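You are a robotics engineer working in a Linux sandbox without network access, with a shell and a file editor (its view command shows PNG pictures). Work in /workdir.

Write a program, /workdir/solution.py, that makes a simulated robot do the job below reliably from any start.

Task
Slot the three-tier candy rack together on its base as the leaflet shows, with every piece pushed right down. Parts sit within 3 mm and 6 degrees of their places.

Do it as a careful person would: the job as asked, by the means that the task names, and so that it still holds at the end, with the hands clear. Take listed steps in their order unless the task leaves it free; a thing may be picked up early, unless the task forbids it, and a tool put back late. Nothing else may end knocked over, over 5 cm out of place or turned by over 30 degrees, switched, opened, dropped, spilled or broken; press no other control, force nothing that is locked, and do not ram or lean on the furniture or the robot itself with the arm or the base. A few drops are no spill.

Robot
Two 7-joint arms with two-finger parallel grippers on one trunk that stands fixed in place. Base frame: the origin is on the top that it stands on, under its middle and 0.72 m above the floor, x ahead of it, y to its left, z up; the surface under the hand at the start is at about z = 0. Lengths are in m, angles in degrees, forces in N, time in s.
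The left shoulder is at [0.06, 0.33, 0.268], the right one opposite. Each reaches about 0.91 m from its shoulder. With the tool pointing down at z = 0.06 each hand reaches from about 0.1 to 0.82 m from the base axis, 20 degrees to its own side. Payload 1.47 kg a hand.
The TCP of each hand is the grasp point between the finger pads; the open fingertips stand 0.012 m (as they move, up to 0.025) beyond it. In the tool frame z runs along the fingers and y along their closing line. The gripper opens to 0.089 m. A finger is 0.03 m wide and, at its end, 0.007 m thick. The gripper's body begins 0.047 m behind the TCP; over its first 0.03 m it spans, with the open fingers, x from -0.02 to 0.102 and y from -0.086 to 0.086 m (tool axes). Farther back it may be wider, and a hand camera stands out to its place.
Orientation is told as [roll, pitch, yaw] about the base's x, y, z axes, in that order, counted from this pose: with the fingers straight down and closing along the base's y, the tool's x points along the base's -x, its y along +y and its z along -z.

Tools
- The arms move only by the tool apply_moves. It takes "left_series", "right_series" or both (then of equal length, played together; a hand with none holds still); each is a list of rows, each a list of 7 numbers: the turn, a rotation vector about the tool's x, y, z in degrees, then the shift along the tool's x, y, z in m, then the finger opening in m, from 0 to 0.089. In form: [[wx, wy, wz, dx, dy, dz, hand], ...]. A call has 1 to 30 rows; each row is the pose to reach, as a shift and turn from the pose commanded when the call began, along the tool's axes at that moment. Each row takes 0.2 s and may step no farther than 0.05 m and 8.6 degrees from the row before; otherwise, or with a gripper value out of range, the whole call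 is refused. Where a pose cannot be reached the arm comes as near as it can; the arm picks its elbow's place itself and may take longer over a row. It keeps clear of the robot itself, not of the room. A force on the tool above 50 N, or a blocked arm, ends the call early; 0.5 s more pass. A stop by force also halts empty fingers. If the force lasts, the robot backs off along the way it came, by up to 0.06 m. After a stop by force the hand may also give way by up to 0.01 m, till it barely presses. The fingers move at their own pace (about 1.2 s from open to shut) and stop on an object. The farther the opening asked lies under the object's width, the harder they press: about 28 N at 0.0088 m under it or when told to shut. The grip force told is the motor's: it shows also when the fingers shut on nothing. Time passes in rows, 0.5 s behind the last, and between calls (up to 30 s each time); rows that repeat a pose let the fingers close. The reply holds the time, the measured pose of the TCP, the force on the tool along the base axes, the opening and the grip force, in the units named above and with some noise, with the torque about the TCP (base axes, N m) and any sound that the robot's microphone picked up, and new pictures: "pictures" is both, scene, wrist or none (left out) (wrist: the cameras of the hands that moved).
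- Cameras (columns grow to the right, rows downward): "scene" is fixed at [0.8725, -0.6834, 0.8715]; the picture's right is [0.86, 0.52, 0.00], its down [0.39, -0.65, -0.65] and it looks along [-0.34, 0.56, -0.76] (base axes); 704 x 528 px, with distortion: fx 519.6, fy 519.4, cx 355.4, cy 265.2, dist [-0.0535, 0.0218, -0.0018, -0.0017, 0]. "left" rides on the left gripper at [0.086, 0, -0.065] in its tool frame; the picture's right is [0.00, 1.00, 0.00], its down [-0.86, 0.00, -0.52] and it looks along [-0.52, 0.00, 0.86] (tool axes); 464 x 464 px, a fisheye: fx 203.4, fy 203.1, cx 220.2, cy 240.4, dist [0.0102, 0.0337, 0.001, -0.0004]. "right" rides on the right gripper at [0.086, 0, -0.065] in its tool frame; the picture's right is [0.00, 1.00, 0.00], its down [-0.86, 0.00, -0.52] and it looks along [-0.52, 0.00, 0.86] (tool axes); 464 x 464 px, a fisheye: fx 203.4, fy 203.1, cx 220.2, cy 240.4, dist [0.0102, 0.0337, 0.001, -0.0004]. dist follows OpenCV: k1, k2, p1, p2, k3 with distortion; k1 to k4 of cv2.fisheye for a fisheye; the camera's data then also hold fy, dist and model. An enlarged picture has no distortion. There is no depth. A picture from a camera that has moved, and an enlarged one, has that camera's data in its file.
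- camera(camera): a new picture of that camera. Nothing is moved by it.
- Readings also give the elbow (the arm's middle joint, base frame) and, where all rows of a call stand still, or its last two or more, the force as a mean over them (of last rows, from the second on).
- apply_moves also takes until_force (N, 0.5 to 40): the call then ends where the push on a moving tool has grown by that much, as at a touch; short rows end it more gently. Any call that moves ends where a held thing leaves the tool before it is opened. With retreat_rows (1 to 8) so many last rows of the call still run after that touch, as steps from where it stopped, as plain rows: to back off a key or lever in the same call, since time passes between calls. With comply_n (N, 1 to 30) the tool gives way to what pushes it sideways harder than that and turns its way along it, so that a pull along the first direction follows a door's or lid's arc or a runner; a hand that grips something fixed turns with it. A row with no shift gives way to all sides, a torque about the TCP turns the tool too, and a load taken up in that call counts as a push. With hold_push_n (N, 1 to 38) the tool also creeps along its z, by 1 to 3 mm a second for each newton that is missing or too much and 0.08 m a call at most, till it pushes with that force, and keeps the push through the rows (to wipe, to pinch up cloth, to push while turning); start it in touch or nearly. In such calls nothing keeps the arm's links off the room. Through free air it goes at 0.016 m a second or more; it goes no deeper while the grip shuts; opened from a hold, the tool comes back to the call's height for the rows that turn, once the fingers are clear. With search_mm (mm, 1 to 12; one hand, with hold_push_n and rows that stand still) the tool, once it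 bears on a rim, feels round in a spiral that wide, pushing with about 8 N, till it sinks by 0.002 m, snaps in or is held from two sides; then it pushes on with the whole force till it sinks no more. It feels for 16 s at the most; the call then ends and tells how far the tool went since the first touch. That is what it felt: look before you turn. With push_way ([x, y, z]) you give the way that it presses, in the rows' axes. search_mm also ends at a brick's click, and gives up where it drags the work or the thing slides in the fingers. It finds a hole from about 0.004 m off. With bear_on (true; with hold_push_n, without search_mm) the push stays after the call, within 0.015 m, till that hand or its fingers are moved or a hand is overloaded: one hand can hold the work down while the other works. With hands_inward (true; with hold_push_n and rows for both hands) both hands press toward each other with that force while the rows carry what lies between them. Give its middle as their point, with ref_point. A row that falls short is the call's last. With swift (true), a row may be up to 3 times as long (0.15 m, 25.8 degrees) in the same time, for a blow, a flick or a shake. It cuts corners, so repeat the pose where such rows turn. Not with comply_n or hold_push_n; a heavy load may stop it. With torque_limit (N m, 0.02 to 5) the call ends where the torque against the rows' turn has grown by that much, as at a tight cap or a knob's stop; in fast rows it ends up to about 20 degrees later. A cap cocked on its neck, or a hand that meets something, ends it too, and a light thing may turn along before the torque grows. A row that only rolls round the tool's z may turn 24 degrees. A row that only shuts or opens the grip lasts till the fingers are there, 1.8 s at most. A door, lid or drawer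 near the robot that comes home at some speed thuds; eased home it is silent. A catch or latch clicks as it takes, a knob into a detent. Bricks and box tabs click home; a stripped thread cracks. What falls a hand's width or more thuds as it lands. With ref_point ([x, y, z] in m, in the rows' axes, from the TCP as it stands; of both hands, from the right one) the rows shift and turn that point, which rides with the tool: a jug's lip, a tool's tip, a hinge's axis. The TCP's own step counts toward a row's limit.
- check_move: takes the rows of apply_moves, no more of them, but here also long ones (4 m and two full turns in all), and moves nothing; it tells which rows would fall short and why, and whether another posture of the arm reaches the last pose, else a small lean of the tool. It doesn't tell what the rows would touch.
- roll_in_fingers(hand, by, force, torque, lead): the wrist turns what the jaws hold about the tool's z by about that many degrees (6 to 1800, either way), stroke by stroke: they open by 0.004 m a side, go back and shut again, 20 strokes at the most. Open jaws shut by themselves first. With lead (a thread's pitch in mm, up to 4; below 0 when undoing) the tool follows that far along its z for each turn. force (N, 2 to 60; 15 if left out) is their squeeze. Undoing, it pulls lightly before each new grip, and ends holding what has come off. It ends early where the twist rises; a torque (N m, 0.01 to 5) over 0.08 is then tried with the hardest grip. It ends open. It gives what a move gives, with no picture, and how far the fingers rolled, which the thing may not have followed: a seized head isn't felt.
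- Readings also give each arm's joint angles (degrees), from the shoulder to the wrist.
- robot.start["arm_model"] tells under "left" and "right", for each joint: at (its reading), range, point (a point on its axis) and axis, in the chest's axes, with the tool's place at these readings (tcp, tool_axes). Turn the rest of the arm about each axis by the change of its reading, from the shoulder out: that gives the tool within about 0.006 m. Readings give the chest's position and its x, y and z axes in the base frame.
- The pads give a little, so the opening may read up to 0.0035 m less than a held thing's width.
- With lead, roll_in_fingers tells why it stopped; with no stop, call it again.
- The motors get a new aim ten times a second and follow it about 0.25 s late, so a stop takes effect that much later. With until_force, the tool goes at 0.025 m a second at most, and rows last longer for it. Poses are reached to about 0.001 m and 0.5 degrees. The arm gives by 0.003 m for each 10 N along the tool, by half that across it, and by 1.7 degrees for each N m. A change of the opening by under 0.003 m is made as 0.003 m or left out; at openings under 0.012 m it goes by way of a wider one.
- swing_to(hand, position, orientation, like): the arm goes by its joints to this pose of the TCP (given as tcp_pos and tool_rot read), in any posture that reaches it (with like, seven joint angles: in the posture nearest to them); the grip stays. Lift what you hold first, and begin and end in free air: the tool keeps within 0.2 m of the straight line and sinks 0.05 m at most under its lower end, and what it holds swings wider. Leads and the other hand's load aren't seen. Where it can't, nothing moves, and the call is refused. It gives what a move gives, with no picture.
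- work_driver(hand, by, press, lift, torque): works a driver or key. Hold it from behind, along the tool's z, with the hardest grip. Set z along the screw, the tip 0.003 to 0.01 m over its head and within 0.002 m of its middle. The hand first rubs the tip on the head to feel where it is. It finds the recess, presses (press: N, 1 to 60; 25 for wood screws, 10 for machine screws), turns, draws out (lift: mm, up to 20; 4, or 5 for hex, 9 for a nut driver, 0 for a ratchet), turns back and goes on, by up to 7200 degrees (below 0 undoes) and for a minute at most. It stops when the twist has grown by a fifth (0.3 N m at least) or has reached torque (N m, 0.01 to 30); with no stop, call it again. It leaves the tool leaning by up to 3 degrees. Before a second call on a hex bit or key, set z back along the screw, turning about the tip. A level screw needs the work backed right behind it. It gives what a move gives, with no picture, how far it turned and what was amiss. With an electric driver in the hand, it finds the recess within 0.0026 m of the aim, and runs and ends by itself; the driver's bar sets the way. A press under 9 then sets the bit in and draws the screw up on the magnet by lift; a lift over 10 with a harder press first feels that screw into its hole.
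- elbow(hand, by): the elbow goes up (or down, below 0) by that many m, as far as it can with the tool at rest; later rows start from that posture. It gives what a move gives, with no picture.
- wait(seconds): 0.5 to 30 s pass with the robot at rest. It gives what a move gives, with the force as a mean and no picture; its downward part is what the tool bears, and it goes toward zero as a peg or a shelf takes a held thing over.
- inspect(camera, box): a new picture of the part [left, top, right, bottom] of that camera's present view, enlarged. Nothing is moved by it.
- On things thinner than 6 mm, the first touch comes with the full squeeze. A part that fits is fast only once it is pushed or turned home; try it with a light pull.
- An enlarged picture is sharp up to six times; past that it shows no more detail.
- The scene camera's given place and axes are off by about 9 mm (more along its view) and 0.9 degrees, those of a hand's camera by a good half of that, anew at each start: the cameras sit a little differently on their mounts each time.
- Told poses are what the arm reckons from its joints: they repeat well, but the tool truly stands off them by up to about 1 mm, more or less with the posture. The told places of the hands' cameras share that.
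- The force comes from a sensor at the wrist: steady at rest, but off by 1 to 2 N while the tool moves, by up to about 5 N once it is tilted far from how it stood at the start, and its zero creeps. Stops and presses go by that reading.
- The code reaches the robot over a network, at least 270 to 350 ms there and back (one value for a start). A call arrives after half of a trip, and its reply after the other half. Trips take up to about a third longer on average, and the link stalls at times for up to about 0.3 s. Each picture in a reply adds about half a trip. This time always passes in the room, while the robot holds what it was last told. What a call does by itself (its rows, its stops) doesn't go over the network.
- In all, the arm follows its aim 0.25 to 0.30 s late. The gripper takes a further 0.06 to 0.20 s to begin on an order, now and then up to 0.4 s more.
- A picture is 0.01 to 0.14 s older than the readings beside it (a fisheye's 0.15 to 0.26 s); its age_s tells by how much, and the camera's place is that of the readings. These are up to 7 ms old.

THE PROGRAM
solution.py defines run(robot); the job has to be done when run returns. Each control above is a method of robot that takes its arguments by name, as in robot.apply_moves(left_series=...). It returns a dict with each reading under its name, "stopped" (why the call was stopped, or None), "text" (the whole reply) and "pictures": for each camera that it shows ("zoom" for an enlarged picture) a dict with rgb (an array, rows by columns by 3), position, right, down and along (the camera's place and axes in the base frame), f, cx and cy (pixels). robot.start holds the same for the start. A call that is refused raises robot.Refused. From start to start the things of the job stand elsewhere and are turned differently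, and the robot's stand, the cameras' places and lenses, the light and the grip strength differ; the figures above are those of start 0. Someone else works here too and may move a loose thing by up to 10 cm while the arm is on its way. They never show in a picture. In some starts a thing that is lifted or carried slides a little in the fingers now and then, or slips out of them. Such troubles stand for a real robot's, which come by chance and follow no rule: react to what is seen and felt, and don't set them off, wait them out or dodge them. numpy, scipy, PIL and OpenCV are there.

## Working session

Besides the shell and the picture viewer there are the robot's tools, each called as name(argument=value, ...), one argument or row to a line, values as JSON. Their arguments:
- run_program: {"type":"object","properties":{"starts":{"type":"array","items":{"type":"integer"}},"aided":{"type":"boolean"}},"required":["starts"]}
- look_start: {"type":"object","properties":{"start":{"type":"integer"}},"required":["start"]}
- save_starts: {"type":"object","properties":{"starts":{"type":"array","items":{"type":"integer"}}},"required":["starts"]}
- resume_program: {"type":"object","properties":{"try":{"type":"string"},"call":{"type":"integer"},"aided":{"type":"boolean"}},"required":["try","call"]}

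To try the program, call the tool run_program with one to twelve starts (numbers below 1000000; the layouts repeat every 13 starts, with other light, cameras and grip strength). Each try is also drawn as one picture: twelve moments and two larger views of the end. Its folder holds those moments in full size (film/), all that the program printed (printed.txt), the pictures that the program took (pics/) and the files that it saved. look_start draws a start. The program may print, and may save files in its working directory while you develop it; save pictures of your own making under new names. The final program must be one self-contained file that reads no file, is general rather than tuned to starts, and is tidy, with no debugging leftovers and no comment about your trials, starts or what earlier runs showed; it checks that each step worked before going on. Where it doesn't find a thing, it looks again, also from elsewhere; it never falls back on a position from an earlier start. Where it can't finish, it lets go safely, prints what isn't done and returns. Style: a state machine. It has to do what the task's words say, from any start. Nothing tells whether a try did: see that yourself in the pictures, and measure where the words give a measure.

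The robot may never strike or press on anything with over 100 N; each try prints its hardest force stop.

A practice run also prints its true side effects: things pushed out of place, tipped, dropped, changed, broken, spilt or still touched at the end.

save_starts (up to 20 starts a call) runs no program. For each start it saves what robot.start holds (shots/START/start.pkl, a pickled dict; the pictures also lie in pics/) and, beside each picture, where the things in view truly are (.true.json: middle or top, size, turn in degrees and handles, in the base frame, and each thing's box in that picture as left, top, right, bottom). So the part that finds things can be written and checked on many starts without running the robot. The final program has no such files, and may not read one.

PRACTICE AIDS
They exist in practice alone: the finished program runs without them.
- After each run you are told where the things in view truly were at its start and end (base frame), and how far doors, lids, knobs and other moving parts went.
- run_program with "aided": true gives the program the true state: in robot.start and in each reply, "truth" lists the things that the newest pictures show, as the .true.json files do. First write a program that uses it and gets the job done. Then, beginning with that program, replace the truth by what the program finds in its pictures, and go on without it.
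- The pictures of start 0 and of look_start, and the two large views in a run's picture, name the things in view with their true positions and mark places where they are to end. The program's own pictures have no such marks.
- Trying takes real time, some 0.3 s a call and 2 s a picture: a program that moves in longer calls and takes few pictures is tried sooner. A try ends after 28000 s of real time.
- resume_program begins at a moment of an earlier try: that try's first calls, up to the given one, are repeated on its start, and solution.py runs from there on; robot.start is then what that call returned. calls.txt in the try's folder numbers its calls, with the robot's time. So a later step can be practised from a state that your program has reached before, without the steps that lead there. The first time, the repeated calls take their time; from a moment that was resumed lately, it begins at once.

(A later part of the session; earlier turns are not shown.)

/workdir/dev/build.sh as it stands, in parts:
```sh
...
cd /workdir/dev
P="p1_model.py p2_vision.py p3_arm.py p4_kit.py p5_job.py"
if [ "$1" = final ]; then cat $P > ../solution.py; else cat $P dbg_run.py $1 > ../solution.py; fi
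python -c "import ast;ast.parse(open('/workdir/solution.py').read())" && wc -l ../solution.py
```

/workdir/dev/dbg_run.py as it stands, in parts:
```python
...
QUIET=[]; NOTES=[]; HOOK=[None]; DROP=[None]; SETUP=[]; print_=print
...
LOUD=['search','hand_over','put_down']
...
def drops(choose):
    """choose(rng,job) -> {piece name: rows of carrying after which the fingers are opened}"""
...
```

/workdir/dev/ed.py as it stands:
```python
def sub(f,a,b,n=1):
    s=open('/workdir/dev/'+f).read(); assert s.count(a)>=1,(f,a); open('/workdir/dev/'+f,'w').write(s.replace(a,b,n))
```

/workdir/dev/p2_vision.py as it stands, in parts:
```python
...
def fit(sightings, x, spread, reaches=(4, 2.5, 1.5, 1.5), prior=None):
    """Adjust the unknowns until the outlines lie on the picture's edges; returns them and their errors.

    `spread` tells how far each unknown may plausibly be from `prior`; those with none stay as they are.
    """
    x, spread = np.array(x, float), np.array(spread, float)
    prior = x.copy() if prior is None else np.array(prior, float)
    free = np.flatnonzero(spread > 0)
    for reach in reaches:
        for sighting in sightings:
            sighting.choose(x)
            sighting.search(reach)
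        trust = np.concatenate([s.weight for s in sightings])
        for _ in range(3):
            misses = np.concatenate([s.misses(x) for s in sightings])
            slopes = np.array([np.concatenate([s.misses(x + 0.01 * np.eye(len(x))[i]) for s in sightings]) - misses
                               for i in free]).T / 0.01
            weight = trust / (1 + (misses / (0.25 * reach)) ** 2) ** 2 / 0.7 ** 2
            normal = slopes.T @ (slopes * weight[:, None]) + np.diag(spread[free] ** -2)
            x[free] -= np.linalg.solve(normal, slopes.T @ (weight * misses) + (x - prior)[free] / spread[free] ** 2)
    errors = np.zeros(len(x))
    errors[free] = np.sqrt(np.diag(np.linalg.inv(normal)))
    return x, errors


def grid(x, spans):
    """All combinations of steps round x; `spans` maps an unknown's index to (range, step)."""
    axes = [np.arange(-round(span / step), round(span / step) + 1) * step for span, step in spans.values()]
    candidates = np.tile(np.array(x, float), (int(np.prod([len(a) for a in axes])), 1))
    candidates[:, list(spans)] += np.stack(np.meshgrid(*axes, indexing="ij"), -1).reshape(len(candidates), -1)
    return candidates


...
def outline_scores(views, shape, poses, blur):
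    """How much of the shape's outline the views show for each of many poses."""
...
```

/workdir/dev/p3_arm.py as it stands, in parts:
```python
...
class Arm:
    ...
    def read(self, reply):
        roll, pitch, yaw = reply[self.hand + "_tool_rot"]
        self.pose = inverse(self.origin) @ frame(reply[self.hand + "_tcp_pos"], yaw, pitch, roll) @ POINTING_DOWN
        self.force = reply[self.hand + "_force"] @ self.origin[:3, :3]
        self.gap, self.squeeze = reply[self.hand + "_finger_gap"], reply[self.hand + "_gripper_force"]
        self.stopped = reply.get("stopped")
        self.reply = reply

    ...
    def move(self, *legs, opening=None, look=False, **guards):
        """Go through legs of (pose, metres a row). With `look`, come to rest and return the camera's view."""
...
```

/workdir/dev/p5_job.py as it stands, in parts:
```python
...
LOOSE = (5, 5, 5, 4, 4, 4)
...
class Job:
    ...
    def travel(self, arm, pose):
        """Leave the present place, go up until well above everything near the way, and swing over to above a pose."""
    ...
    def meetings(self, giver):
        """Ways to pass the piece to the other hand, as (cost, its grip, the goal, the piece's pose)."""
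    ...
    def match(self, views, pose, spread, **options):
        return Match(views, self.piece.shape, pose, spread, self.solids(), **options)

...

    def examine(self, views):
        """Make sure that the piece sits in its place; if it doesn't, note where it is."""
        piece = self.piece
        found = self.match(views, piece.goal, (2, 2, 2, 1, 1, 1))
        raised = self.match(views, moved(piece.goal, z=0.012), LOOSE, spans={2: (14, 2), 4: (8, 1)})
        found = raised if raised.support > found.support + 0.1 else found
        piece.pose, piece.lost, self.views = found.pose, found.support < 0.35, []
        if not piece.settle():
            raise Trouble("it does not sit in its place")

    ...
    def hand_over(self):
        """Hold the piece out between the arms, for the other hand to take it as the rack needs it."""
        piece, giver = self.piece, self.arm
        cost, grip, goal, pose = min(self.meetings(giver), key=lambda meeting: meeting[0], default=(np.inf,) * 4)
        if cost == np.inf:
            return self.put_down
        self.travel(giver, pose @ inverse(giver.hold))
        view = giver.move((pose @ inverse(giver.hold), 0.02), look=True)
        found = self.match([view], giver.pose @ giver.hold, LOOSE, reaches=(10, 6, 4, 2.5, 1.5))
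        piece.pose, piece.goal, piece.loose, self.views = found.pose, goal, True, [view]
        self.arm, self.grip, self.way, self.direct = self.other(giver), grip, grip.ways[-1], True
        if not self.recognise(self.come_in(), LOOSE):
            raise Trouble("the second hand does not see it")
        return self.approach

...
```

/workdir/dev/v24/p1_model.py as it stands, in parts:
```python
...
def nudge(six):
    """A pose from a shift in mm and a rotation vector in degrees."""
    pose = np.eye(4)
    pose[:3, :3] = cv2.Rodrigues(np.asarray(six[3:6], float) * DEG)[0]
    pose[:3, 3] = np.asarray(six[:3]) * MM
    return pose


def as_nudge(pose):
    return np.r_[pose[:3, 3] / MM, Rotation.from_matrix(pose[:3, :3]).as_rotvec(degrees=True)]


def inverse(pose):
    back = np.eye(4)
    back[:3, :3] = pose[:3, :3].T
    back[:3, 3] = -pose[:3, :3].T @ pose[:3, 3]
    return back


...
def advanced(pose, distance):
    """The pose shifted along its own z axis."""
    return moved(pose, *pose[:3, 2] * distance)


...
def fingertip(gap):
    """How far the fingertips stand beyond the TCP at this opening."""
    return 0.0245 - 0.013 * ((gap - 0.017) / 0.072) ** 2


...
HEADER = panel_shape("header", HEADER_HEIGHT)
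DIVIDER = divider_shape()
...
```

```bash
cd /workdir/dev; cat ed.py; cp -r . /tmp/bk26 2>/dev/null; python - <<'E'
exec(open('ed.py').read())
sub('p5_job.py','''    def examine(self, views):''','''    def measure_sag(self, view):
        """Measure how the piece sits in the working hand; held by its very edge, it may have swung far."""
        arm, held = self.arm, view.tool @ self.arm.hold
        pads = advanced(view.tool, fingertip(arm.gap) - 0.003)
        poses = np.array([pads @ nudge(x) @ inverse(pads) @ held for x in grid(np.zeros(6), {3: (20, 2), 4: (60, 2)})])
        swung = poses[np.argsort(-outline_scores([view], arm.shape, poses, 3.0))[:24 * arm.grip.flush]]
        found = max((self.match([view], pose, LOOSE, reaches=(10, 6, 4, 2.5, 1.5)) for pose in [held, *swung]),
                    key=lambda found: found.evidence)
        arm.slip = as_nudge(inverse(view.tool) @ found.pose @ arm.grip.pose)

    def examine(self, views):''')
sub('p5_job.py','''        cost, grip, goal, pose = min(self.meetings(giver), key=lambda meeting: meeting[0], default=(np.inf,) * 4)
        if cost == np.inf:
            return self.put_down
        self.travel(giver, pose @ inverse(giver.hold))
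        view = giver.move((pose @ inverse(giver.hold), 0.02), look=True)
        found = self.match([view], giver.pose @ giver.hold, LOOSE, reaches=(10, 6, 4, 2.5, 1.5))
        piece.pose, piece.goal, piece.loose, self.views = found.pose, goal, True, [view]
''','''        for _ in range(3):
            cost, grip, goal, pose = min(self.meetings(giver), key=lambda meeting: meeting[0], default=(np.inf,) * 4)
            if cost == np.inf:
                return self.put_down
            self.travel(giver, pose @ inverse(giver.hold))
            self.measure_sag(giver.move((pose @ inverse(giver.hold), 0.02), look=True))
            if np.abs(as_nudge(inverse(pose) @ giver.pose @ giver.hold)[3:]).max() < 8:
                break
        piece.pose, piece.goal, piece.loose, self.views = giver.pose @ giver.hold, goal, True, [giver.sight]
''')
E
cat > x6.py <<'E'
drops(lambda rng,job:{p.name:int(rng.integers(14,40)) for p in job.pieces if rng.random()<(0.7 if p.shape is DIVIDER else 0.5 if p.shape is HEADER else 0)})
LOUD[:]=[]
QUIET.append(1)
E
./build.sh x6.py; grep -n "divider 1" ../runs/026_start111/notes.txt | cut -c1-200; python t28.py 2>&1 | tail -3; cat t28.py
```

```text
def sub(f,a,b,n=1):
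    s=open('/workdir/dev/'+f).read(); assert s.count(a)>=1,(f,a); open('/workdir/dev/'+f,'w').write(s.replace(a,b,n))
2138 ../solution.py
216:263 find divider 1 662.7 l [-129.4  208.7   -4.9] [0. 0. 0.]  true-est [-1.1 -0.7 -0.1] tilt 0 grip 7 w6 direct cpu 0.3
218:267 approach divider 1 665.2 l [-130.3  208.5   -4.9] [0. 0. 0.]  true-est [-0.2 -0.5 -0.1] tilt 0 grip 7 w6 direct cpu 0.0
219:268 grasp divider 1 671.1 at [-191.6  241.6  -65.    -0.1   -0.     0.3] F [-0.1  0.1 -0.2] true-est [-1.  -0.3  1. ] tilt 0 cpu 0.0
220:270 lift divider 1 675.3 at [-191.   241.6   84.7   -0.3    0.2   -0.2] F [-0.4  0.1 -0.9] true-est [-0.8  0.4  1.3] tilt 0 cpu 0.0
224:272 transport divider 1 686.1 at [  4.3   0.4 161.4   0.2   0.2   0.3] F [-0.3  0.3 -0.2] true-est [-1.  -0.2 -0.4] tilt 0 cpu 6.1
228:278 align divider 1 697.5 at [ 2.4  0.  51.6  0.1  0.8  0.6] F [ 0.   0.1 -0.3] true-est [-0.6  0.2 -0.6] tilt 0 cpu 3.7
229:282 insert divider 1 710.7 at [-0.  -0.   0.4  0.1  0.4  0.1] F [-0.4 -0.1  0.5] true-est [-0.2  0.9 -0.3] tilt 0 cpu 0.0
235:285 release divider 1 714.5  true-est [-0.2  0.9  0. ] tilt 0 cpu 2.6
236:289 choose divider 1 714.5  cpu 0.0
    if __name__=='__main__': show(sys.argv[1],range(int(sys.argv[2]),int(sys.argv[3])))
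                                  ~~~~~~~~^^^
IndexError: list index out of range
exec(open('replay.py').read())
def show(run,ns):
    log,states,ms=load(run)
    for n in ns:
        name,tag,kw,r=log[n]; h=kw.get('hand') or ('left' if 'left_series' in kw else 'right')
        st=state_at(states,n); o=st['cal'][h][1]
        rows=kw.get(h+'_series')
        print(n,name,tag,h,'rows',len(rows) if rows else '', np.round(rows[-1],3) if rows else '',{k:v for k,v in kw.items() if 'series' not in k and k not in('pictures','hand','position','orientation','like')})
        if h+'_tcp_pos' in r: print('     ->',(carry(inverse(o),r[h+'_tcp_pos'])/MM).round(1),r[h+'_tool_rot'],'F',r[h+'_force'],'q',np.round(r[h+'_joint angles']),r['stopped'],'|',' '.join(l for l in r['text'].split('\n') if ':' not in l[:22])[:160])
if __name__=='__main__': show(sys.argv[1],range(int(sys.argv[2]),int(sys.argv[3])))
```

run_program(
  starts=[120,121,122,123,124,125,126,127],
  aided=true,
)

```text
start 120: the program ran to its end; ended at 912 s after 388 calls; force stops 0; side effects: none; picture: runs/027_start120/film.png
truly, at the start (base frame, m): stepped rack side middle [0.457, -0.355, 0.083], turned 90.0 degrees; stepped rack side middle [0.405, -0.355, 0.083], turned 90.0 degrees; slotted rack shelf middle [0.656, 0.245, 0.029], turned 90.0 degrees; slotted rack shelf middle [0.486, 0.245, 0.029], turned 90.0 degrees; slotted rack shelf middle [0.571, 0.245, 0.029], turned 90.0 degrees; rack lip middle [0.665, -0.355, 0.052], turned 90.0 degrees; rack lip middle [0.613, -0.355, 0.052], turned 90.0 degrees; rack lip middle [0.561, -0.355, 0.052], turned 90.0 degrees; rack header middle [0.509, -0.355, 0.07], turned 90.0 degrees; lane divider middle [0.405, 0.153, 0.033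], turned 180.0 degrees; lane divider middle [0.405, 0.199, 0.033], turned 180.0 degrees; lane divider middle [0.405, 0.245, 0.033], turned 180.0 degrees; lane divider middle [0.405, 0.291, 0.033], turned 180.0 degrees; lane divider middle [0.405, 0.337, 0.033], turned 180.0 degrees; candy rack base middle [0.535, -0.055, 0.022], turned 90.0 degrees; candy rack leaflet middle [0.227, 0.277, 0.133], turned 88.0 degrees
truly, at the end (base frame, m): stepped rack side middle [0.535, -0.155, 0.084], turned 180.0 degrees; stepped rack side middle [0.535, 0.045, 0.084], turned 180.0 degrees; slotted rack shelf middle [0.535, -0.055, 0.109], turned 90.0 degrees; slotted rack shelf middle [0.597, -0.055, 0.084], turned 90.0 degrees; slotted rack shelf middle [0.473, -0.055, 0.134], turned 90.0 degrees; rack lip middle [0.628, -0.055, 0.067], turned 90.0 degrees; rack lip middle [0.566, -0.055, 0.092], turned 90.0 degrees; rack lip middle [0.504, -0.055, 0.117], turned 90.0 degrees; rack header middle [0.442, -0.055, 0.16], turned 90.0 degrees; lane divider middle [0.528, -0.05, 0.139], turned -180.0 degrees; lane divider middle [0.405, 0.199, 0.033], turned 180.0 degrees; lane divider middle [0.405, 0.245, 0.033], turned 180.0 degrees; lane divider middle [0.405, 0.291, 0.033], turned 180.0 degrees; lane divider middle [0.405, 0.337, 0.033], turned 180.0 degrees; painted trim middle [0.37, 0.76, 0.189], turned -90.0 degrees; routing template middle [0.22, 0.76, 0.189], turned -90.0 degrees
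   DROP 302 transport divider 1 tool at [ 49.5 -20.8 250.4]
divider 1: it slipped out of the fingers
divider 1: no hand can get at it
divider 1: no hand can get at it
divider 1: no hand can get at it
divider 1: no hand can get at it
Not done: divider 1, divider 2, divider 3, divider 4, divider 5

start 121: the program ran to its end; ended at 1372 s after 530 calls; force stops 0; side effects: none; picture: runs/027_start121/film.png
truly, at the start (base frame, m): stepped rack side middle [0.457, -0.355, 0.083], turned 90.0 degrees; stepped rack side middle [0.405, -0.355, 0.083], turned 90.0 degrees; slotted rack shelf middle [0.656, 0.245, 0.029], turned 90.0 degrees; slotted rack shelf middle [0.486, 0.245, 0.029], turned 90.0 degrees; slotted rack shelf middle [0.571, 0.245, 0.029], turned 90.0 degrees; rack lip middle [0.665, -0.355, 0.052], turned 90.0 degrees; rack lip middle [0.613, -0.355, 0.052], turned 90.0 degrees; rack lip middle [0.561, -0.355, 0.052], turned 90.0 degrees; rack header middle [0.509, -0.355, 0.07], turned 90.0 degrees; lane divider middle [0.405, 0.153, 0.033], turned 180.0 degrees; lane divider middle [0.405, 0.199, 0.033], turned 180.0 degrees; lane divider middle [0.405, 0.245, 0.033], turned 180.0 degrees; lane divider middle [0.405, 0.291, 0.033], turned 180.0 degrees; lane divider middle [0.405, 0.337, 0.033], turned 180.0 degrees; candy rack base middle [0.535, -0.055, 0.022], turned 90.0 degrees; rack jig board middle [0.535, -0.055, 0.023], turned 90.0 degrees
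truly, at the end (base frame, m): stepped rack side middle [0.535, -0.155, 0.084], turned 180.0 degrees; stepped rack side middle [0.535, 0.045, 0.084], turned 180.0 degrees; slotted rack shelf middle [0.535, -0.055, 0.109], turned 90.0 degrees; slotted rack shelf middle [0.597, -0.055, 0.084], turned 90.0 degrees; slotted rack shelf middle [0.473, -0.055, 0.134], turned 90.0 degrees; rack lip middle [0.628, -0.055, 0.067], turned 90.0 degrees; rack lip middle [0.566, -0.056, 0.092], turned 90.0 degrees; rack lip middle [0.504, -0.055, 0.117], turned 90.0 degrees; rack header middle [0.442, -0.055, 0.16], turned 90.0 degrees; lane divider middle [0.597, -0.088, 0.097], turned -180.0 degrees; lane divider middle [0.597, -0.022, 0.097], turned 180.0 degrees; lane divider middle [0.477, 0.053, 0.164], turned -92.0 degrees; lane divider middle [0.405, 0.291, 0.033], turned 180.0 degrees; lane divider middle [0.405, 0.337, 0.033], turned 180.0 degrees; painted trim middle [0.37, 0.76, 0.189], turned -90.0 degrees; routing template middle [0.22, 0.76, 0.189], turned -90.0 degrees
   TEXT 219 lift lip 3 stopped in row 8 (right hand): the held thing left the tool; the commanded pose is now the measured one
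lip 3: it slipped out of the fingers
   DROP 444 transport divider 3 tool at [-20.3  27.6 260.1]
divider 3: it slipped out of the fingers
divider 3: no hand can get at it
divider 3: no hand can get at it
divider 3: no hand can get at it
divider 3: no hand can get at it
Not done: divider 3, divider 4, divider 5

start 122: the program ran to its end; ended at 1134 s after 470 calls; force stops 0; side effects: none; picture: runs/027_start122/film.png
truly, at the start (base frame, m): stepped rack side middle [0.214, -0.15, 0.083], turned 45.0 degrees; stepped rack side middle [0.177, -0.113, 0.083], turned 45.0 degrees; slotted rack shelf middle [0.779, 0.134, 0.029], turned 45.0 degrees; slotted rack shelf middle [0.658, 0.254, 0.029], turned 45.0 degrees; slotted rack shelf middle [0.718, 0.194, 0.029], turned 45.0 degrees; rack lip middle [0.361, -0.297, 0.052], turned 45.0 degrees; rack lip middle [0.324, -0.26, 0.052], turned 45.0 degrees; rack lip middle [0.287, -0.223, 0.052], turned 45.0 degrees; rack header middle [0.25, -0.187, 0.07], turned 45.0 degrees; lane divider middle [0.536, 0.246, 0.033], turned 135.0 degrees; lane divider middle [0.569, 0.279, 0.033], turned 135.0 degrees; lane divider middle [0.601, 0.311, 0.033], turned 135.0 degrees; lane divider middle [0.634, 0.344, 0.033], turned 135.0 degrees; lane divider middle [0.666, 0.376, 0.033], turned 135.0 degrees; candy rack base middle [0.481, 0.007, 0.022], turned 45.0 degrees; rack jig board middle [0.481, 0.007, 0.023], turned 45.0 degrees
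truly, at the end (base frame, m): stepped rack side middle [0.41, -0.064, 0.084], turned 135.0 degrees; stepped rack side middle [0.552, 0.078, 0.084], turned 135.0 degrees; slotted rack shelf middle [0.481, 0.007, 0.109], turned 45.0 degrees; slotted rack shelf middle [0.525, -0.037, 0.084], turned 45.0 degrees; slotted rack shelf middle [0.437, 0.051, 0.134], turned 45.0 degrees; rack lip middle [0.547, -0.058, 0.067], turned 45.0 degrees; rack lip middle [0.503, -0.015, 0.092], turned 45.0 degrees; rack lip middle [0.459, 0.029, 0.117], turned 45.0 degrees; rack header middle [0.416, 0.073, 0.16], turned 45.0 degrees; lane divider middle [0.501, -0.06, 0.097], turned 135.0 degrees; lane divider middle [0.548, -0.014, 0.097], turned 135.0 degrees; lane divider middle [0.458, -0.016, 0.122], turned 135.0 degrees; lane divider middle [0.505, 0.03, 0.122], turned 135.0 degrees; lane divider middle [0.437, 0.051, 0.147], turned 135.0 degrees; candy rack leaflet middle [0.523, 0.469, 0.133], turned 47.0 degrees
   TEXT 167 lift lip 1 stopped in row 8 (right hand): the held thing left the tool; the commanded pose is now the measured one
lip 1: it slipped out of the fingers
   DROP 411 transport divider 4 tool at [  3.1  33.3 245.7]
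divider 4: it slipped out of the fingers
The rack is assembled.
TRUE worst 0.9 mm, tilt 0, clock 1133

start 123: the program ran to its end; ended at 1812 s after 745 calls; force stops 0; side effects: none; picture: runs/027_start123/film.png
truly, at the start (base frame, m): stepped rack side middle [0.214, -0.15, 0.083], turned 45.0 degrees; stepped rack side middle [0.177, -0.113, 0.083], turned 45.0 degrees; slotted rack shelf middle [0.779, 0.134, 0.029], turned 45.0 degrees; slotted rack shelf middle [0.658, 0.254, 0.029], turned 45.0 degrees; slotted rack shelf middle [0.718, 0.194, 0.029], turned 45.0 degrees; rack lip middle [0.361, -0.297, 0.052], turned 45.0 degrees; rack lip middle [0.324, -0.26, 0.052], turned 45.0 degrees; rack lip middle [0.287, -0.223, 0.052], turned 45.0 degrees; rack header middle [0.25, -0.187, 0.07], turned 45.0 degrees; lane divider middle [0.536, 0.246, 0.033], turned 135.0 degrees; lane divider middle [0.569, 0.279, 0.033], turned 135.0 degrees; lane divider middle [0.601, 0.311, 0.033], turned 135.0 degrees; lane divider middle [0.634, 0.344, 0.033], turned 135.0 degrees; lane divider middle [0.666, 0.376, 0.033], turned 135.0 degrees; candy rack base middle [0.481, 0.007, 0.022], turned 45.0 degrees; rack jig board middle [0.481, 0.007, 0.023], turned 45.0 degrees
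truly, at the end (base frame, m): stepped rack side middle [0.411, -0.064, 0.084], turned 135.0 degrees; stepped rack side middle [0.553, 0.078, 0.084], turned 135.0 degrees; slotted rack shelf middle [0.482, 0.007, 0.109], turned 45.0 degrees; slotted rack shelf middle [0.526, -0.037, 0.084], turned 45.0 degrees; slotted rack shelf middle [0.438, 0.051, 0.134], turned 45.0 degrees; rack lip middle [0.548, -0.059, 0.067], turned 45.0 degrees; rack lip middle [0.504, -0.015, 0.092], turned 45.0 degrees; rack lip middle [0.46, 0.029, 0.117], turned 45.0 degrees; rack header middle [0.416, 0.073, 0.16], turned 45.0 degrees; lane divider middle [0.503, -0.06, 0.097], turned 135.0 degrees; lane divider middle [0.549, -0.014, 0.097], turned 135.0 degrees; lane divider middle [0.459, -0.016, 0.122], turned 135.0 degrees; lane divider middle [0.506, 0.03, 0.122], turned 135.0 degrees; lane divider middle [0.438, 0.051, 0.147], turned 135.0 degrees; candy rack leaflet middle [0.493, 0.499, 0.133], turned 34.0 degrees
   DROP 313 align divider 1 tool at [ 66.3 -33.5 139.6]
divider 1: it slipped out of the fingers
   DROP 425 transport divider 2 tool at [  1.  106.6 190.5]
divider 2: it slipped out of the fingers
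   DROP 512 align divider 4 tool at [  4.6  33.8 195.3]
divider 4: it slipped out of the fingers
   DROP 606 transport divider 5 tool at [-59.1  -0.4 262.5]
divider 5: it slipped out of the fingers
divider 5: the fingers missed it
divider 5: the fingers missed it
The rack is assembled.
TRUE worst 1.6 mm, tilt 0, clock 1811

start 124: the program ran to its end; ended at 1137 s after 484 calls; force stops 0; side effects: none; picture: runs/027_start124/film.png
truly, at the start (base frame, m): stepped rack side middle [0.214, -0.15, 0.083], turned 45.0 degrees; stepped rack side middle [0.177, -0.113, 0.083], turned 45.0 degrees; slotted rack shelf middle [0.779, 0.134, 0.029], turned 45.0 degrees; slotted rack shelf middle [0.658, 0.254, 0.029], turned 45.0 degrees; slotted rack shelf middle [0.718, 0.194, 0.029], turned 45.0 degrees; rack lip middle [0.361, -0.297, 0.052], turned 45.0 degrees; rack lip middle [0.324, -0.26, 0.052], turned 45.0 degrees; rack lip middle [0.287, -0.223, 0.052], turned 45.0 degrees; rack header middle [0.25, -0.187, 0.07], turned 45.0 degrees; lane divider middle [0.536, 0.246, 0.033], turned 135.0 degrees; lane divider middle [0.569, 0.279, 0.033], turned 135.0 degrees; lane divider middle [0.601, 0.311, 0.033], turned 135.0 degrees; lane divider middle [0.634, 0.344, 0.033], turned 135.0 degrees; lane divider middle [0.666, 0.376, 0.033], turned 135.0 degrees; candy rack leaflet middle [0.473, 0.504, 0.133], turned 43.0 degrees; candy rack base middle [0.481, 0.007, 0.022], turned 45.0 degrees
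truly, at the end (base frame, m): stepped rack side middle [0.41, -0.063, 0.084], turned 135.0 degrees; stepped rack side middle [0.551, 0.078, 0.084], turned 135.0 degrees; slotted rack shelf middle [0.48, 0.007, 0.109], turned 45.0 degrees; slotted rack shelf middle [0.524, -0.036, 0.084], turned 45.0 degrees; slotted rack shelf middle [0.437, 0.051, 0.134], turned 45.0 degrees; rack lip middle [0.546, -0.058, 0.067], turned 45.0 degrees; rack lip middle [0.503, -0.014, 0.092], turned 45.0 degrees; rack lip middle [0.459, 0.03, 0.117], turned 45.0 degrees; rack header middle [0.415, 0.073, 0.16], turned 45.0 degrees; lane divider middle [0.503, -0.06, 0.105], turned 142.0 degrees; lane divider middle [0.568, 0.279, 0.033], turned 135.0 degrees; lane divider middle [0.601, 0.311, 0.033], turned 135.0 degrees; lane divider middle [0.633, 0.344, 0.033], turned 135.0 degrees; lane divider middle [0.666, 0.376, 0.033], turned 135.0 degrees; candy rack leaflet middle [0.473, 0.504, 0.133], turned 43.0 degrees
   REFUSED swing_to memorise divider 1 it found no way there; nothing moved
   DROP 313 align divider 1 tool at [ 62.5 -35.  184.8]
divider 1: it slipped out of the fingers
divider 1: it is caught on something
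divider 1: no hand can get at it
divider 1: it is caught on something
divider 1: it is not where it was
Not done: divider 1, divider 2, divider 3, divider 4, divider 5

start 125: the program ran to its end; ended at 1635 s after 661 calls; force stops 0; side effects: none; picture: runs/027_start125/film.png
truly, at the start (base frame, m): stepped rack side middle [0.214, -0.15, 0.083], turned 45.0 degrees; stepped rack side middle [0.177, -0.113, 0.083], turned 45.0 degrees; slotted rack shelf middle [0.779, 0.134, 0.029], turned 45.0 degrees; slotted rack shelf middle [0.657, 0.252, 0.029], turned 45.0 degrees; slotted rack shelf middle [0.718, 0.194, 0.029], turned 45.0 degrees; rack lip middle [0.361, -0.297, 0.052], turned 45.0 degrees; rack lip middle [0.324, -0.26, 0.052], turned 45.0 degrees; rack lip middle [0.287, -0.223, 0.052], turned 45.0 degrees; rack header middle [0.25, -0.187, 0.07], turned 45.0 degrees; lane divider middle [0.536, 0.246, 0.033], turned 135.0 degrees; lane divider middle [0.569, 0.279, 0.033], turned 135.0 degrees; lane divider middle [0.6, 0.309, 0.033], turned 136.0 degrees; candy rack base middle [0.481, 0.007, 0.022], turned 45.0 degrees; rack jig board middle [0.481, 0.007, 0.023], turned 45.0 degrees; candy rack leaflet middle [0.575, 0.482, 0.093], turned 152.0 degrees
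truly, at the end (base frame, m): stepped rack side middle [0.41, -0.063, 0.084], turned 135.0 degrees; stepped rack side middle [0.552, 0.078, 0.084], turned 135.0 degrees; slotted rack shelf middle [0.481, 0.008, 0.109], turned 45.0 degrees; slotted rack shelf middle [0.525, -0.036, 0.084], turned 45.0 degrees; slotted rack shelf middle [0.437, 0.051, 0.134], turned 45.0 degrees; rack lip middle [0.546, -0.058, 0.067], turned 45.0 degrees; rack lip middle [0.503, -0.014, 0.092], turned 45.0 degrees; rack lip middle [0.459, 0.03, 0.117], turned 45.0 degrees; rack header middle [0.415, 0.073, 0.16], turned 45.0 degrees; lane divider middle [0.503, -0.059, 0.105], turned 138.0 degrees; lane divider middle [0.569, 0.279, 0.033], turned 135.0 degrees; lane divider middle [0.601, 0.311, 0.033], turned 135.0 degrees; candy rack leaflet middle [0.578, 0.487, 0.095], turned 153.0 degrees
   DROP 280 align header tool at [-95.3  -0.3 240.5]
header: it slipped out of the fingers
   DROP 341 align divider 1 tool at [ 67.1 -33.4 154.6]
divider 1: it slipped out of the fingers
divider 1: no hand can get at it
divider 1: no hand can get at it
divider 1: no hand can get at it
divider 1: no hand can get at it
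Not done: divider 1, divider 2, divider 3, divider 4, divider 5

start 126: the program ran to its end; ended at 1955 s after 752 calls; force stops 0; side effects: none; picture: runs/027_start126/film.png
truly, at the start (base frame, m): stepped rack side middle [0.214, -0.15, 0.083], turned 45.0 degrees; stepped rack side middle [0.177, -0.113, 0.083], turned 45.0 degrees; slotted rack shelf middle [0.779, 0.132, 0.029], turned 45.0 degrees; slotted rack shelf middle [0.659, 0.253, 0.029], turned 45.0 degrees; slotted rack shelf middle [0.719, 0.193, 0.029], turned 45.0 degrees; rack lip middle [0.361, -0.297, 0.052], turned 45.0 degrees; rack lip middle [0.324, -0.261, 0.052], turned 45.0 degrees; rack lip middle [0.287, -0.224, 0.052], turned 45.0 degrees; rack header middle [0.251, -0.187, 0.07], turned 45.0 degrees; lane divider middle [0.537, 0.245, 0.033], turned 135.0 degrees; lane divider middle [0.57, 0.278, 0.033], turned 135.0 degrees; lane divider middle [0.603, 0.31, 0.033], turned 135.0 degrees; lane divider middle [0.636, 0.342, 0.033], turned 135.0 degrees; lane divider middle [0.665, 0.37, 0.036], turned 137.0 degrees; candy rack base middle [0.481, 0.006, 0.022], turned 45.0 degrees; rack jig board middle [0.482, 0.006, 0.023], turned 45.0 degrees
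truly, at the end (base frame, m): stepped rack side middle [0.411, -0.064, 0.084], turned 135.0 degrees; stepped rack side middle [0.552, 0.077, 0.084], turned 135.0 degrees; slotted rack shelf middle [0.481, 0.006, 0.109], turned 45.0 degrees; slotted rack shelf middle [0.525, -0.037, 0.084], turned 45.0 degrees; slotted rack shelf middle [0.438, 0.05, 0.134], turned 45.0 degrees; rack lip middle [0.547, -0.059, 0.067], turned 45.0 degrees; rack lip middle [0.503, -0.015, 0.092], turned 45.0 degrees; rack lip middle [0.46, 0.029, 0.117], turned 45.0 degrees; rack header middle [0.416, 0.073, 0.16], turned 45.0 degrees; lane divider middle [0.502, -0.061, 0.097], turned 135.0 degrees; lane divider middle [0.549, -0.015, 0.105], turned 134.0 degrees; candy rack leaflet middle [0.696, 0.417, 0.155], turned -128.0 degrees
   DROP 285 transport header tool at [ -64.4 -134.   262.8]
header: it slipped out of the fingers
   DROP 376 align divider 1 tool at [ 68.4 -32.  171.5]
divider 1: it slipped out of the fingers
   DROP 411 align divider 2 tool at [ 68.6  34.2 155.2]
divider 2: it slipped out of the fingers
divider 2: no hand can get at it
divider 2: the fingers met something
divider 2: no hand can get at it
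divider 2: no hand can get at it
divider 2: no hand can get at it
   REFUSED swing_to scout leaflet it found no way there; nothing moved
leaflet: it slipped out of the fingers
leaflet: it slipped out of the fingers
Not done: divider 2, divider 3, divider 4, divider 5, putting the leaflet back

start 127: the program crashed; ended at 0 s after 0 calls; force stops 0; side effects: none; picture: runs/027_start127/film.png
truly, at the start (base frame, m): stepped rack side middle [0.457, -0.355, 0.083], turned 90.0 degrees; stepped rack side middle [0.405, -0.355, 0.083], turned 90.0 degrees; slotted rack shelf middle [0.656, 0.245, 0.029], turned 90.0 degrees; slotted rack shelf middle [0.486, 0.245, 0.029], turned 90.0 degrees; slotted rack shelf middle [0.571, 0.245, 0.029], turned 90.0 degrees; rack lip middle [0.665, -0.355, 0.052], turned 90.0 degrees; rack lip middle [0.613, -0.355, 0.052], turned 90.0 degrees; rack lip middle [0.561, -0.355, 0.052], turned 90.0 degrees; rack header middle [0.509, -0.355, 0.07], turned 90.0 degrees; lane divider middle [0.405, 0.153, 0.033], turned 180.0 degrees; lane divider middle [0.405, 0.199, 0.033], turned 180.0 degrees; lane divider middle [0.405, 0.245, 0.033], turned 180.0 degrees; lane divider middle [0.405, 0.291, 0.033], turned 180.0 degrees; lane divider middle [0.405, 0.337, 0.033], turned 180.0 degrees; candy rack leaflet middle [0.244, 0.24, 0.133], turned 91.0 degrees; orange t-shirt middle [0.233, -0.578, 0.044], its own corners (two of the hem, then the upper outer ends) [[0.327, -0.57, 0.003], [0.223, -0.596, 0.002], [0.314, -0.449, 0.012], [0.302, -0.637, 0.001]], the middle of its top edge [0.123, -0.546, 0.005], 12% lying open
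truly, at the end (base frame, m): stepped rack side middle [0.457, -0.355, 0.083], turned 90.0 degrees; stepped rack side middle [0.405, -0.355, 0.083], turned 90.0 degrees; slotted rack shelf middle [0.656, 0.245, 0.029], turned 90.0 degrees; slotted rack shelf middle [0.486, 0.245, 0.029], turned 90.0 degrees; slotted rack shelf middle [0.571, 0.245, 0.029], turned 90.0 degrees; rack lip middle [0.665, -0.355, 0.052], turned 90.0 degrees; rack lip middle [0.613, -0.355, 0.052], turned 90.0 degrees; rack lip middle [0.561, -0.355, 0.052], turned 90.0 degrees; rack header middle [0.509, -0.355, 0.07], turned 90.0 degrees; lane divider middle [0.405, 0.153, 0.033], turned 180.0 degrees; lane divider middle [0.405, 0.199, 0.033], turned 180.0 degrees; lane divider middle [0.405, 0.245, 0.033], turned 180.0 degrees; lane divider middle [0.405, 0.291, 0.033], turned 180.0 degrees; lane divider middle [0.405, 0.337, 0.033], turned 180.0 degrees; candy rack leaflet middle [0.244, 0.24, 0.133], turned 91.0 degrees; orange t-shirt middle [0.233, -0.578, 0.044], its own corners (two of the hem, then the upper outer ends) [[0.327, -0.57, 0.003], [0.223, -0.596, 0.002], [0.314, -0.449, 0.012], [0.302, -0.637, 0.001]], the middle of its top edge [0.123, -0.546, 0.005], 12% lying open
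Traceback (most recent call last):
  File "solution.py", line 2027, in run
    px=Proxy(robot); job=Job(px); T=true_jig(px.truth) if px.truth else None; states=[]; known=[dict(t) for t in px.truth or []]; measures=[]
                                    ~~~~~~~~^^^^^^^^^^
  File "solution.py", line 2022, in true_jig
    b=[t for t in truth if t['name']=='candy rack base'][0]; psi=round((b['yaw']-90)/45)*45
      ~~~~~~~~~~~~~~~~~~~~~~~~~~~~~~~~~~~~~~~~~~~~~~~~~~^^^
IndexError: list index out of range
```

```bash
cd /workdir/dev; python - <<'E'
exec(open('ed.py').read())
sub('dbg_run.py',"b=[t for t in truth if t['name']=='candy rack base'][0]; psi=round((b['yaw']-90)/45)*45","b=[t for t in truth if t['name'] in('candy rack base','stepped rack side','rack lip','slotted rack shelf')][0]; psi=round((b['yaw']-90)/45)*45")
E
for s in 120 121 122 123 124 125 126; do echo == $s; grep -A200 "DROP.*divider" ../runs/027_start$s/notes.txt | grep -E "^[0-9]+ (search|poke|find|grasp)|^divider|DROP" | cut -c1-170 | head -${N:-12}; done
```

```text
== 120
   DROP 302 transport divider 1 tool at [ 49.5 -20.8 250.4]
divider 1: it slipped out of the fingers
304 find divider 1 684.2 l [ 49.6 -20.8 220.2] [ 0.  0. -0.] LOST true-est [ -56.6   25.8 -119.2] tilt 90 grip 7 w6 direct cpu 0.0
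304 search divider 1 750.2 l [-155.6  214.   -34.4] [  4.  17. -89.] loose true-est [26.2 42.6 29.8] tilt 0 cpu 42.6
334 find divider 1 750.2 l [-155.6  214.   -34.4] [  4.  17. -89.] loose true-est [26.2 42.6 29.8] tilt 0 grip 7 w6 direct cpu 1.5
334 poke divider 1 750.2 l [-155.6  214.   -34.4] [  4.  17. -89.] LOST true-est [26.2 42.6 29.8] tilt 0 grip 7 w6 direct cpu 5.0
divider 1: no hand can get at it
335 find divider 1 772.7 l [-155.6  214.   -34.4] [  4.  17. -89.] LOST true-est [26.2 42.6 29.8] tilt 0 grip 7 w6 direct cpu 0.0
335 search divider 1 793.6 l [-156.1  211.4  -29.2] [-4.  4. 90.] loose true-est [26.7 42.  24.3] tilt 0 cpu 19.3
348 find divider 1 793.6 l [-156.1  211.4  -29.2] [-4.  4. 90.] loose true-est [26.7 42.  24.3] tilt 0 grip 7 w6 direct cpu 1.1
348 poke divider 1 793.6 l [-156.1  211.4  -29.2] [-4.  4. 90.] LOST true-est [26.7 42.  24.3] tilt 0 grip 7 w6 direct cpu 3.8
divider 1: no hand can get at it
== 121
   DROP 444 transport divider 3 tool at [-20.3  27.6 260.1]
divider 3: it slipped out of the fingers
446 find divider 3 1138.0 l [-20.3  27.7 230. ] [ 0. -0.  0.] LOST true-est [ -37.7   80.3 -104. ] tilt 90 grip 7 w6 direct cpu 0.0
446 search divider 3 1204.3 l [-155.4  246.2  -28.7] [  4. -15. -91.] loose true-est [26.  97.5 24. ] tilt 0 cpu 39.1
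476 find divider 3 1204.3 l [-155.4  246.2  -28.7] [  4. -15. -91.] loose true-est [26.  97.5 24. ] tilt 0 grip 7 w6 direct cpu 1.0
476 poke divider 3 1204.3 l [-155.4  246.2  -28.7] [  4. -15. -91.] LOST true-est [26.  97.5 24. ] tilt 0 grip 7 w6 direct cpu 3.4
divider 3: no hand can get at it
477 find divider 3 1223.0 l [-155.4  246.2  -28.7] [  4. -15. -91.] LOST true-est [26.  97.5 24. ] tilt 0 grip 7 w6 direct cpu 0.0
477 search divider 3 1247.3 l [-154.9  230.1  -31.3] [-5. 21. 88.] loose true-est [ 25.6 112.7  26.9] tilt 0 cpu 21.5
490 find divider 3 1247.3 l [-154.9  230.1  -31.3] [-5. 21. 88.] loose true-est [ 25.6 112.7  26.9] tilt 0 grip 7 w6 direct cpu 1.2
490 poke divider 3 1247.3 l [-154.9  230.1  -31.3] [-5. 21. 88.] LOST true-est [ 25.6 112.7  26.9] tilt 0 grip 7 w6 direct cpu 3.6
divider 3: no hand can get at it
== 122
   DROP 411 transport divider 4 tool at [  3.1  33.3 245.7]
divider 4: it slipped out of the fingers
413 find divider 4 991.5 l [  2.8  33.3 215.6] [ 0. -0.  0.] LOST true-est [  -2.5    0.  -131.6] tilt 0 grip 7 w6 direct cpu 0.0
413 search divider 4 1025.2 l [ 0.  33.3 84. ] [0. 0. 0.]  true-est [0.3 0.1 0. ] tilt 0 cpu 25.1
432 find divider 5 1048.4 l [-128.2  392.    -4.9] [ 0.  0. -0.]  true-est [-2.3 -0.1 -0.1] tilt 0 grip 7 w6 direct cpu 0.3
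435 grasp divider 5 1056.4 at [ -67.5  392.4 -113.8    0.     0.     0. ] F [ 0.1  0.2 -0.3] true-est [-1.  -0.5 -0.2] tilt 0 cpu 0.0
== 123
   DROP 313 align divider 1 tool at [ 66.3 -33.5 139.6]
divider 1: it slipped out of the fingers
315 find divider 1 721.8 l [ 64.8 -33.  110.6] [-0. -0. -0.] LOST true-est [ -2.3  -0.1 -43.6] tilt 19 grip 7 w6 direct cpu 0.0
315 search divider 1 755.0 l [ 65.6 -33.   68.9] [ -0.  19. 179.] loose true-est [-0.3 -0.1 -1.5] tilt 19 cpu 26.0
333 find divider 1 783.0 r [ 65.6 -33.   68.9] [ -0.  19. 179.] LOST true-est [-0.3 -0.1 -1.5] tilt 19 grip 6 w6 direct cpu 0.4
338 search divider 1 893.3 r [ 65.8 -34.   66.2] [  1.  18. 179.] loose true-est [-0.5  0.8  1.2] tilt 19 cpu 54.9
389 find divider 1 912.3 r [ 65.8 -34.4  65.7] [  1.  19. 179.] loose true-est [-0.4  1.1  1.7] tilt 19 grip 6 w6 direct cpu 0.5
394 grasp divider 1 921.7 at [-4.1  0.9  6.8  0.5 18.6 -0.4] F [0.2 1.2 0.5] true-est [0.  0.3 1.7] tilt 19 cpu 0.0
415 find divider 2 972.8 l [-127.6  253.5   -4.9] [0. 0. 0.]  true-est [-2.9  1.2 -0.1] tilt 0 grip 7 w6 direct cpu 0.3
420 grasp divider 2 980.8 at [-189.5  221.1  -63.6    0.1    0.1   -0.6] F [-0.   0.  -0.6] true-est [-3.1  0.3 -0.4] tilt 0 cpu 0.0
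   DROP 425 transport divider 2 tool at [  1.  106.6 190.5]
divider 2: it slipped out of the fingers
== 124
   DROP 313 align divider 1 tool at [ 62.5 -35.  184.8]
divider 1: it slipped out of the fingers
315 find divider 1 730.8 l [ 64.2 -33.1 155.4] [ 0. -0.  0.] LOST true-est [ -1.7   1.4 -88.4] tilt 18 grip 7 w6 direct cpu 0.0
315 search divider 1 798.5 l [-130.5  207.6  -15. ] [ -70.    3. -180.] loose true-est [ 0.1 55.6 15.9] tilt 0 cpu 39.4
350 find divider 1 821.4 l [-130.   208.   -16.2] [ -73.    0. -180.] loose true-est [-0.6 55.3 17.6] tilt 0 grip 87 w52 INDIRECT cpu 2.8
355 grasp divider 1 834.5 at [-191.2  241.   -73.9    0.6  107.2 -143.4] F [2.7 1.  1.9] true-est [-1.4 55.6 16.4] tilt 0 cpu 0.0
divider 1: it is caught on something
362 find divider 1 860.9 l [-131.5  208.4  -10.5] [-69.   0. 180.] LOST true-est [ 0.3 54.  11.3] tilt 0 grip 63 w52 INDIRECT cpu 1.9
371 search divider 1 893.0 l [-129.7  207.5  -14.6] [-70.  -3. 180.] loose true-est [-1.6 55.  15.6] tilt 0 cpu 24.0
389 find divider 1 916.5 l [-129.7  207.5  -14.6] [-70.  -3. 180.] LOST true-est [-1.6 55.  15.6] tilt 0 grip 86 w52 INDIRECT cpu 0.7
392 search divider 1 947.8 l [-293.7  380.8  -11.3] [41. 18. 78.] loose true-est [156.9  10.3   8.8] tilt 0 cpu 22.2
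410 find divider 1 947.8 l [-293.7  380.8  -11.3] [41. 18. 78.] loose true-est [156.9  10.3   8.8] tilt 0 grip 86 w52 INDIRECT cpu 0.7
== 125
   DROP 341 align divider 1 tool at [ 67.1 -33.4 154.6]
divider 1: it slipped out of the fingers
343 find divider 1 817.5 l [ 64.9 -33.1 125.1] [ 0.  0. -0.] LOST true-est [ -3.1   2.2 -58.1] tilt 19 grip 7 w6 direct cpu 0.0
343 search divider 1 1013.8 l [-120.7  -51.2  -37.3] [ 10. -25. -94.] loose true-est [183.7  16.4 105.2] tilt 19 cpu 90.7
432 find divider 1 1013.8 l [-120.7  -51.2  -37.3] [ 10. -25. -94.] loose true-est [183.7  16.4 105.2] tilt 19 grip 7 w6 direct cpu 0.9
432 poke divider 1 1013.8 l [-120.7  -51.2  -37.3] [ 10. -25. -94.] LOST true-est [183.7  16.4 105.2] tilt 19 grip 7 w6 direct cpu 0.0
divider 1: no hand can get at it
433 find divider 1 1028.1 l [-120.7  -51.2  -37.3] [ 10. -25. -94.] LOST true-est [183.7  16.4 105.2] tilt 19 grip 7 w6 direct cpu 0.0
433 search divider 1 1089.3 l [-158.7  205.7  -36.5] [  8.  -6. -91.] loose true-est [29.4 48.  31.7] tilt 0 cpu 42.3
464 find divider 1 1089.3 l [-158.7  205.7  -36.5] [  8.  -6. -91.] loose true-est [29.4 48.  31.7] tilt 0 grip 7 w6 direct cpu 1.2
464 poke divider 1 1089.3 l [-158.7  205.7  -36.5] [  8.  -6. -91.] LOST true-est [29.4 48.  31.7] tilt 0 grip 7 w6 direct cpu 7.1
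divider 1: no hand can get at it
== 126
   DROP 376 align divider 1 tool at [ 68.4 -32.  171.5]
divider 1: it slipped out of the fingers
378 find divider 1 903.7 l [ 65.1 -32.1 136.7] [ 0.  0. -0.] LOST true-est [ -2.6  -1.  -77.7] tilt 0 grip 7 w6 direct cpu 0.0
378 search divider 1 934.8 l [ 62.  -33.3  59. ] [0. 0. 0.]  true-est [0.5 0.2 0. ] tilt 0 cpu 24.3
396 find divider 2 958.3 l [-127.9  253.9   -5.1] [ 0.  0. -1.]  true-est [-1.2  0.8  0.1] tilt 0 grip 7 w6 direct cpu 0.2
400 grasp divider 2 966.4 at [-189.3  219.2  -63.8   -0.     0.1   -1.1] F [-0.3  0.3  0.8] true-est [-1.1  1.5 -0.2] tilt 0 cpu 0.0
   DROP 411 align divider 2 tool at [ 68.6  34.2 155.2]
divider 2: it slipped out of the fingers
413 find divider 2 995.1 l [ 65.   33.9 125.1] [-0. -0. -0.] LOST true-est [ -1.8  -1.2 -58.1] tilt 19 grip 7 w6 direct cpu 0.0
413 search divider 2 1068.1 l [-153.2  214.4  -34. ] [ 10.  11. -89.] loose true-est [26.3 87.9 29.3] tilt 0 cpu 43.4
449 find divider 2 1068.1 l [-153.2  214.4  -34. ] [ 10.  11. -89.] loose true-est [26.3 87.9 29.3] tilt 0 grip 7 w6 direct cpu 1.2
449 poke divider 2 1068.1 l [-153.2  214.4  -34. ] [ 10.  11. -89.] LOST true-est [26.3 87.9 29.3] tilt 0 grip 7 w6 direct cpu 5.0
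```

```bash
cd /workdir/dev; cat mkcases.py; cat t45.py; ls cases | wc -l
```

```text
# collect first searches after each drop, with true poses -> /workdir/dev/cases/*.pkl
exec(open('replay.py').read())
import os
os.makedirs('cases',exist_ok=True)
TN={'side':'side','two-slot shelf':'shelf','one-slot shelf':'shelf','lip':'lip','header':'header','divider':'divider'}
def centre_of(shape): return np.array({'side':(0,0,55),'lip':(0,0,37.5),'header':(0,0,56),'divider':(0,0,9)}.get(shape.name,(0,0,-4.5)))*MM
for path in sorted(glob.glob('../runs/%s/log.pkl'%sys.argv[1])):
    run=path.split('/')[2]; log,states,ms=load(run); done=[]
    for st in states:
        if st['name']!='search': continue
        ns=[n for n in range(st['n0'],st['n1']) if log[n][0]=='inspect' and log[n][2]['camera']!='scene'][:5]
        if len(ns)<3: continue
        job=job_at(log,st['before'],st['n0']-1); p=job.piece; o=job.arms[0].origin
        ts=[t for n in range(ns[0]-1,ns[-1]+1) for t in log[n][3].get('truth',[]) if TN[p.shape.name] in t['name']]
        others=[carry(q.pose,centre_of(q.shape)) for q in job.pieces if q is not p]
        ts=[(carry(inverse(o),t['centre']),t) for t in ts]
        ts=[t for t in ts if min(np.linalg.norm(t[0]-x) for x in others)>0.006]
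        if not ts: print(run,p.name,'no truth'); continue
        c,t=ts[-1]; centre=p.middle()*[1,1,0]+0.03*EZ
        if any(k==st['piece'] and np.linalg.norm(c-c0)<0.003 and np.linalg.norm(centre-e0)<0.03 for k,c0,e0 in done): continue
        done.append((st['piece'],c,centre))
        views=[zoom_at(job,log,n) for n in ns]
        for v in views: v.ignore(job.things())
        cand=[frame(c,t['yaw']-heading(o)+y,pi,ro)@frame(-centre_of(p.shape)) for y in (0,180) for pi in range(-90,91,3) for ro in range(-180,180,3) if abs(np.degrees(np.arccos(np.clip(np.cos(pi*DEG)*np.cos(ro*DEG),-1,1)))-t['tilt'])<2.5]
        cand=np.array(cand); sc=outline_scores(views,p.shape,cand,1.5)
        best=max((Match(views,p.shape,q,(1.5,1.5,1.5,3,3,3),job.solids()) for q in cand[np.argsort(-sc)[:8]]),key=lambda m:m.evidence)
        print(run,st['n0'],p.name,(c/MM).round(),t['tilt'],'dist %.0f'%(np.linalg.norm((c-centre))/MM),'true ev %.2f sup %.2f off %.1f'%(best.evidence,best.support,np.linalg.norm(carry(best.pose,centre_of(p.shape))-c)/MM),flush=True)
        pickle.dump(dict(start={k:v for k,v in log[0][3].items() if k!='truth'},snap=st['before'],views=[(v.data,v.pose,v.hiders) for v in views],centre=centre,true=best.pose,ev=best.evidence,
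                         reply=[l[3] for l in log[:st['n0']] if 'left_tcp_pos' in l[3] and not l[3].get('pictures')][-1]),open('cases/%s_%d_%s.pkl'%(run,st['n0'],p.name.replace(' ','')),'wb'))
import os; os.environ['OMP_NUM_THREADS']='1'; os.environ['OPENBLAS_NUM_THREADS']='1'
exec(open('replay.py').read())
cv2.setNumThreads(1)
def getcase(path):
    c=pickle.load(open(path,'rb')); log=[('start','',{},c['start']),('x','',{},c['reply'])]
    job=job_at(log,c['snap'],1); views=[]
    for d,pose,h in c['views']:
        v=View(d); v.pose,v.hiders=pose,h; views.append(v)
    return c,job,views
def far(shape,a,b): return cKDTree(carry(a,shape.points)).query(carry(b,shape.points))[0].max()/MM
def one(path):
    c,job,views=getcase(path); p=job.piece; t0=time.time(); all_=[]
    M0=Match.__init__
    def minit(s,*a,**k): M0(s,*a,**k); all_.append(s)
    Match.__init__=minit
    ms=job.discover(views,p.shape,c['centre'],0.2,p.kind.stock+[p.goal]); Match.__init__=M0
    m=max(ms,key=lambda m:m.evidence) if ms else None
    false=sorted([x for x in all_ if far(p.shape,x.pose,c['true'])>16],key=lambda m:-m.evidence)[:1]
    d=far(p.shape,m.pose,c['true']) if m else 0
    def pen(x): 
        d=distances(carry(x.pose,p.shape.points[::4]),job.solids()); return 'ev %.2f sup %.2f in %.2f near %.2f min %.1f'%(x.evidence,x.support,np.mean(d<MM),np.mean(d<3.5*MM),d.min()/MM)
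    return '%s %-34s true ev %.2f | %s | false %s t %.0f'%('NONE' if not m else 'ok  ' if d<3.5 else 'BAD ',os.path.basename(path)[:-4],c['ev'],'%s err %.1f'%(pen(m),d) if m else '-',pen(false[0]) if false else '-',time.time()-t0)
if __name__=='__main__':
    from multiprocessing import Pool
    paths=sorted(p for pat in sys.argv[1:] for p in glob.glob('cases/%s.pkl'%pat))
    with Pool(2) as pool:
        for r in pool.imap(one,paths): print(r,flush=True)
81
```

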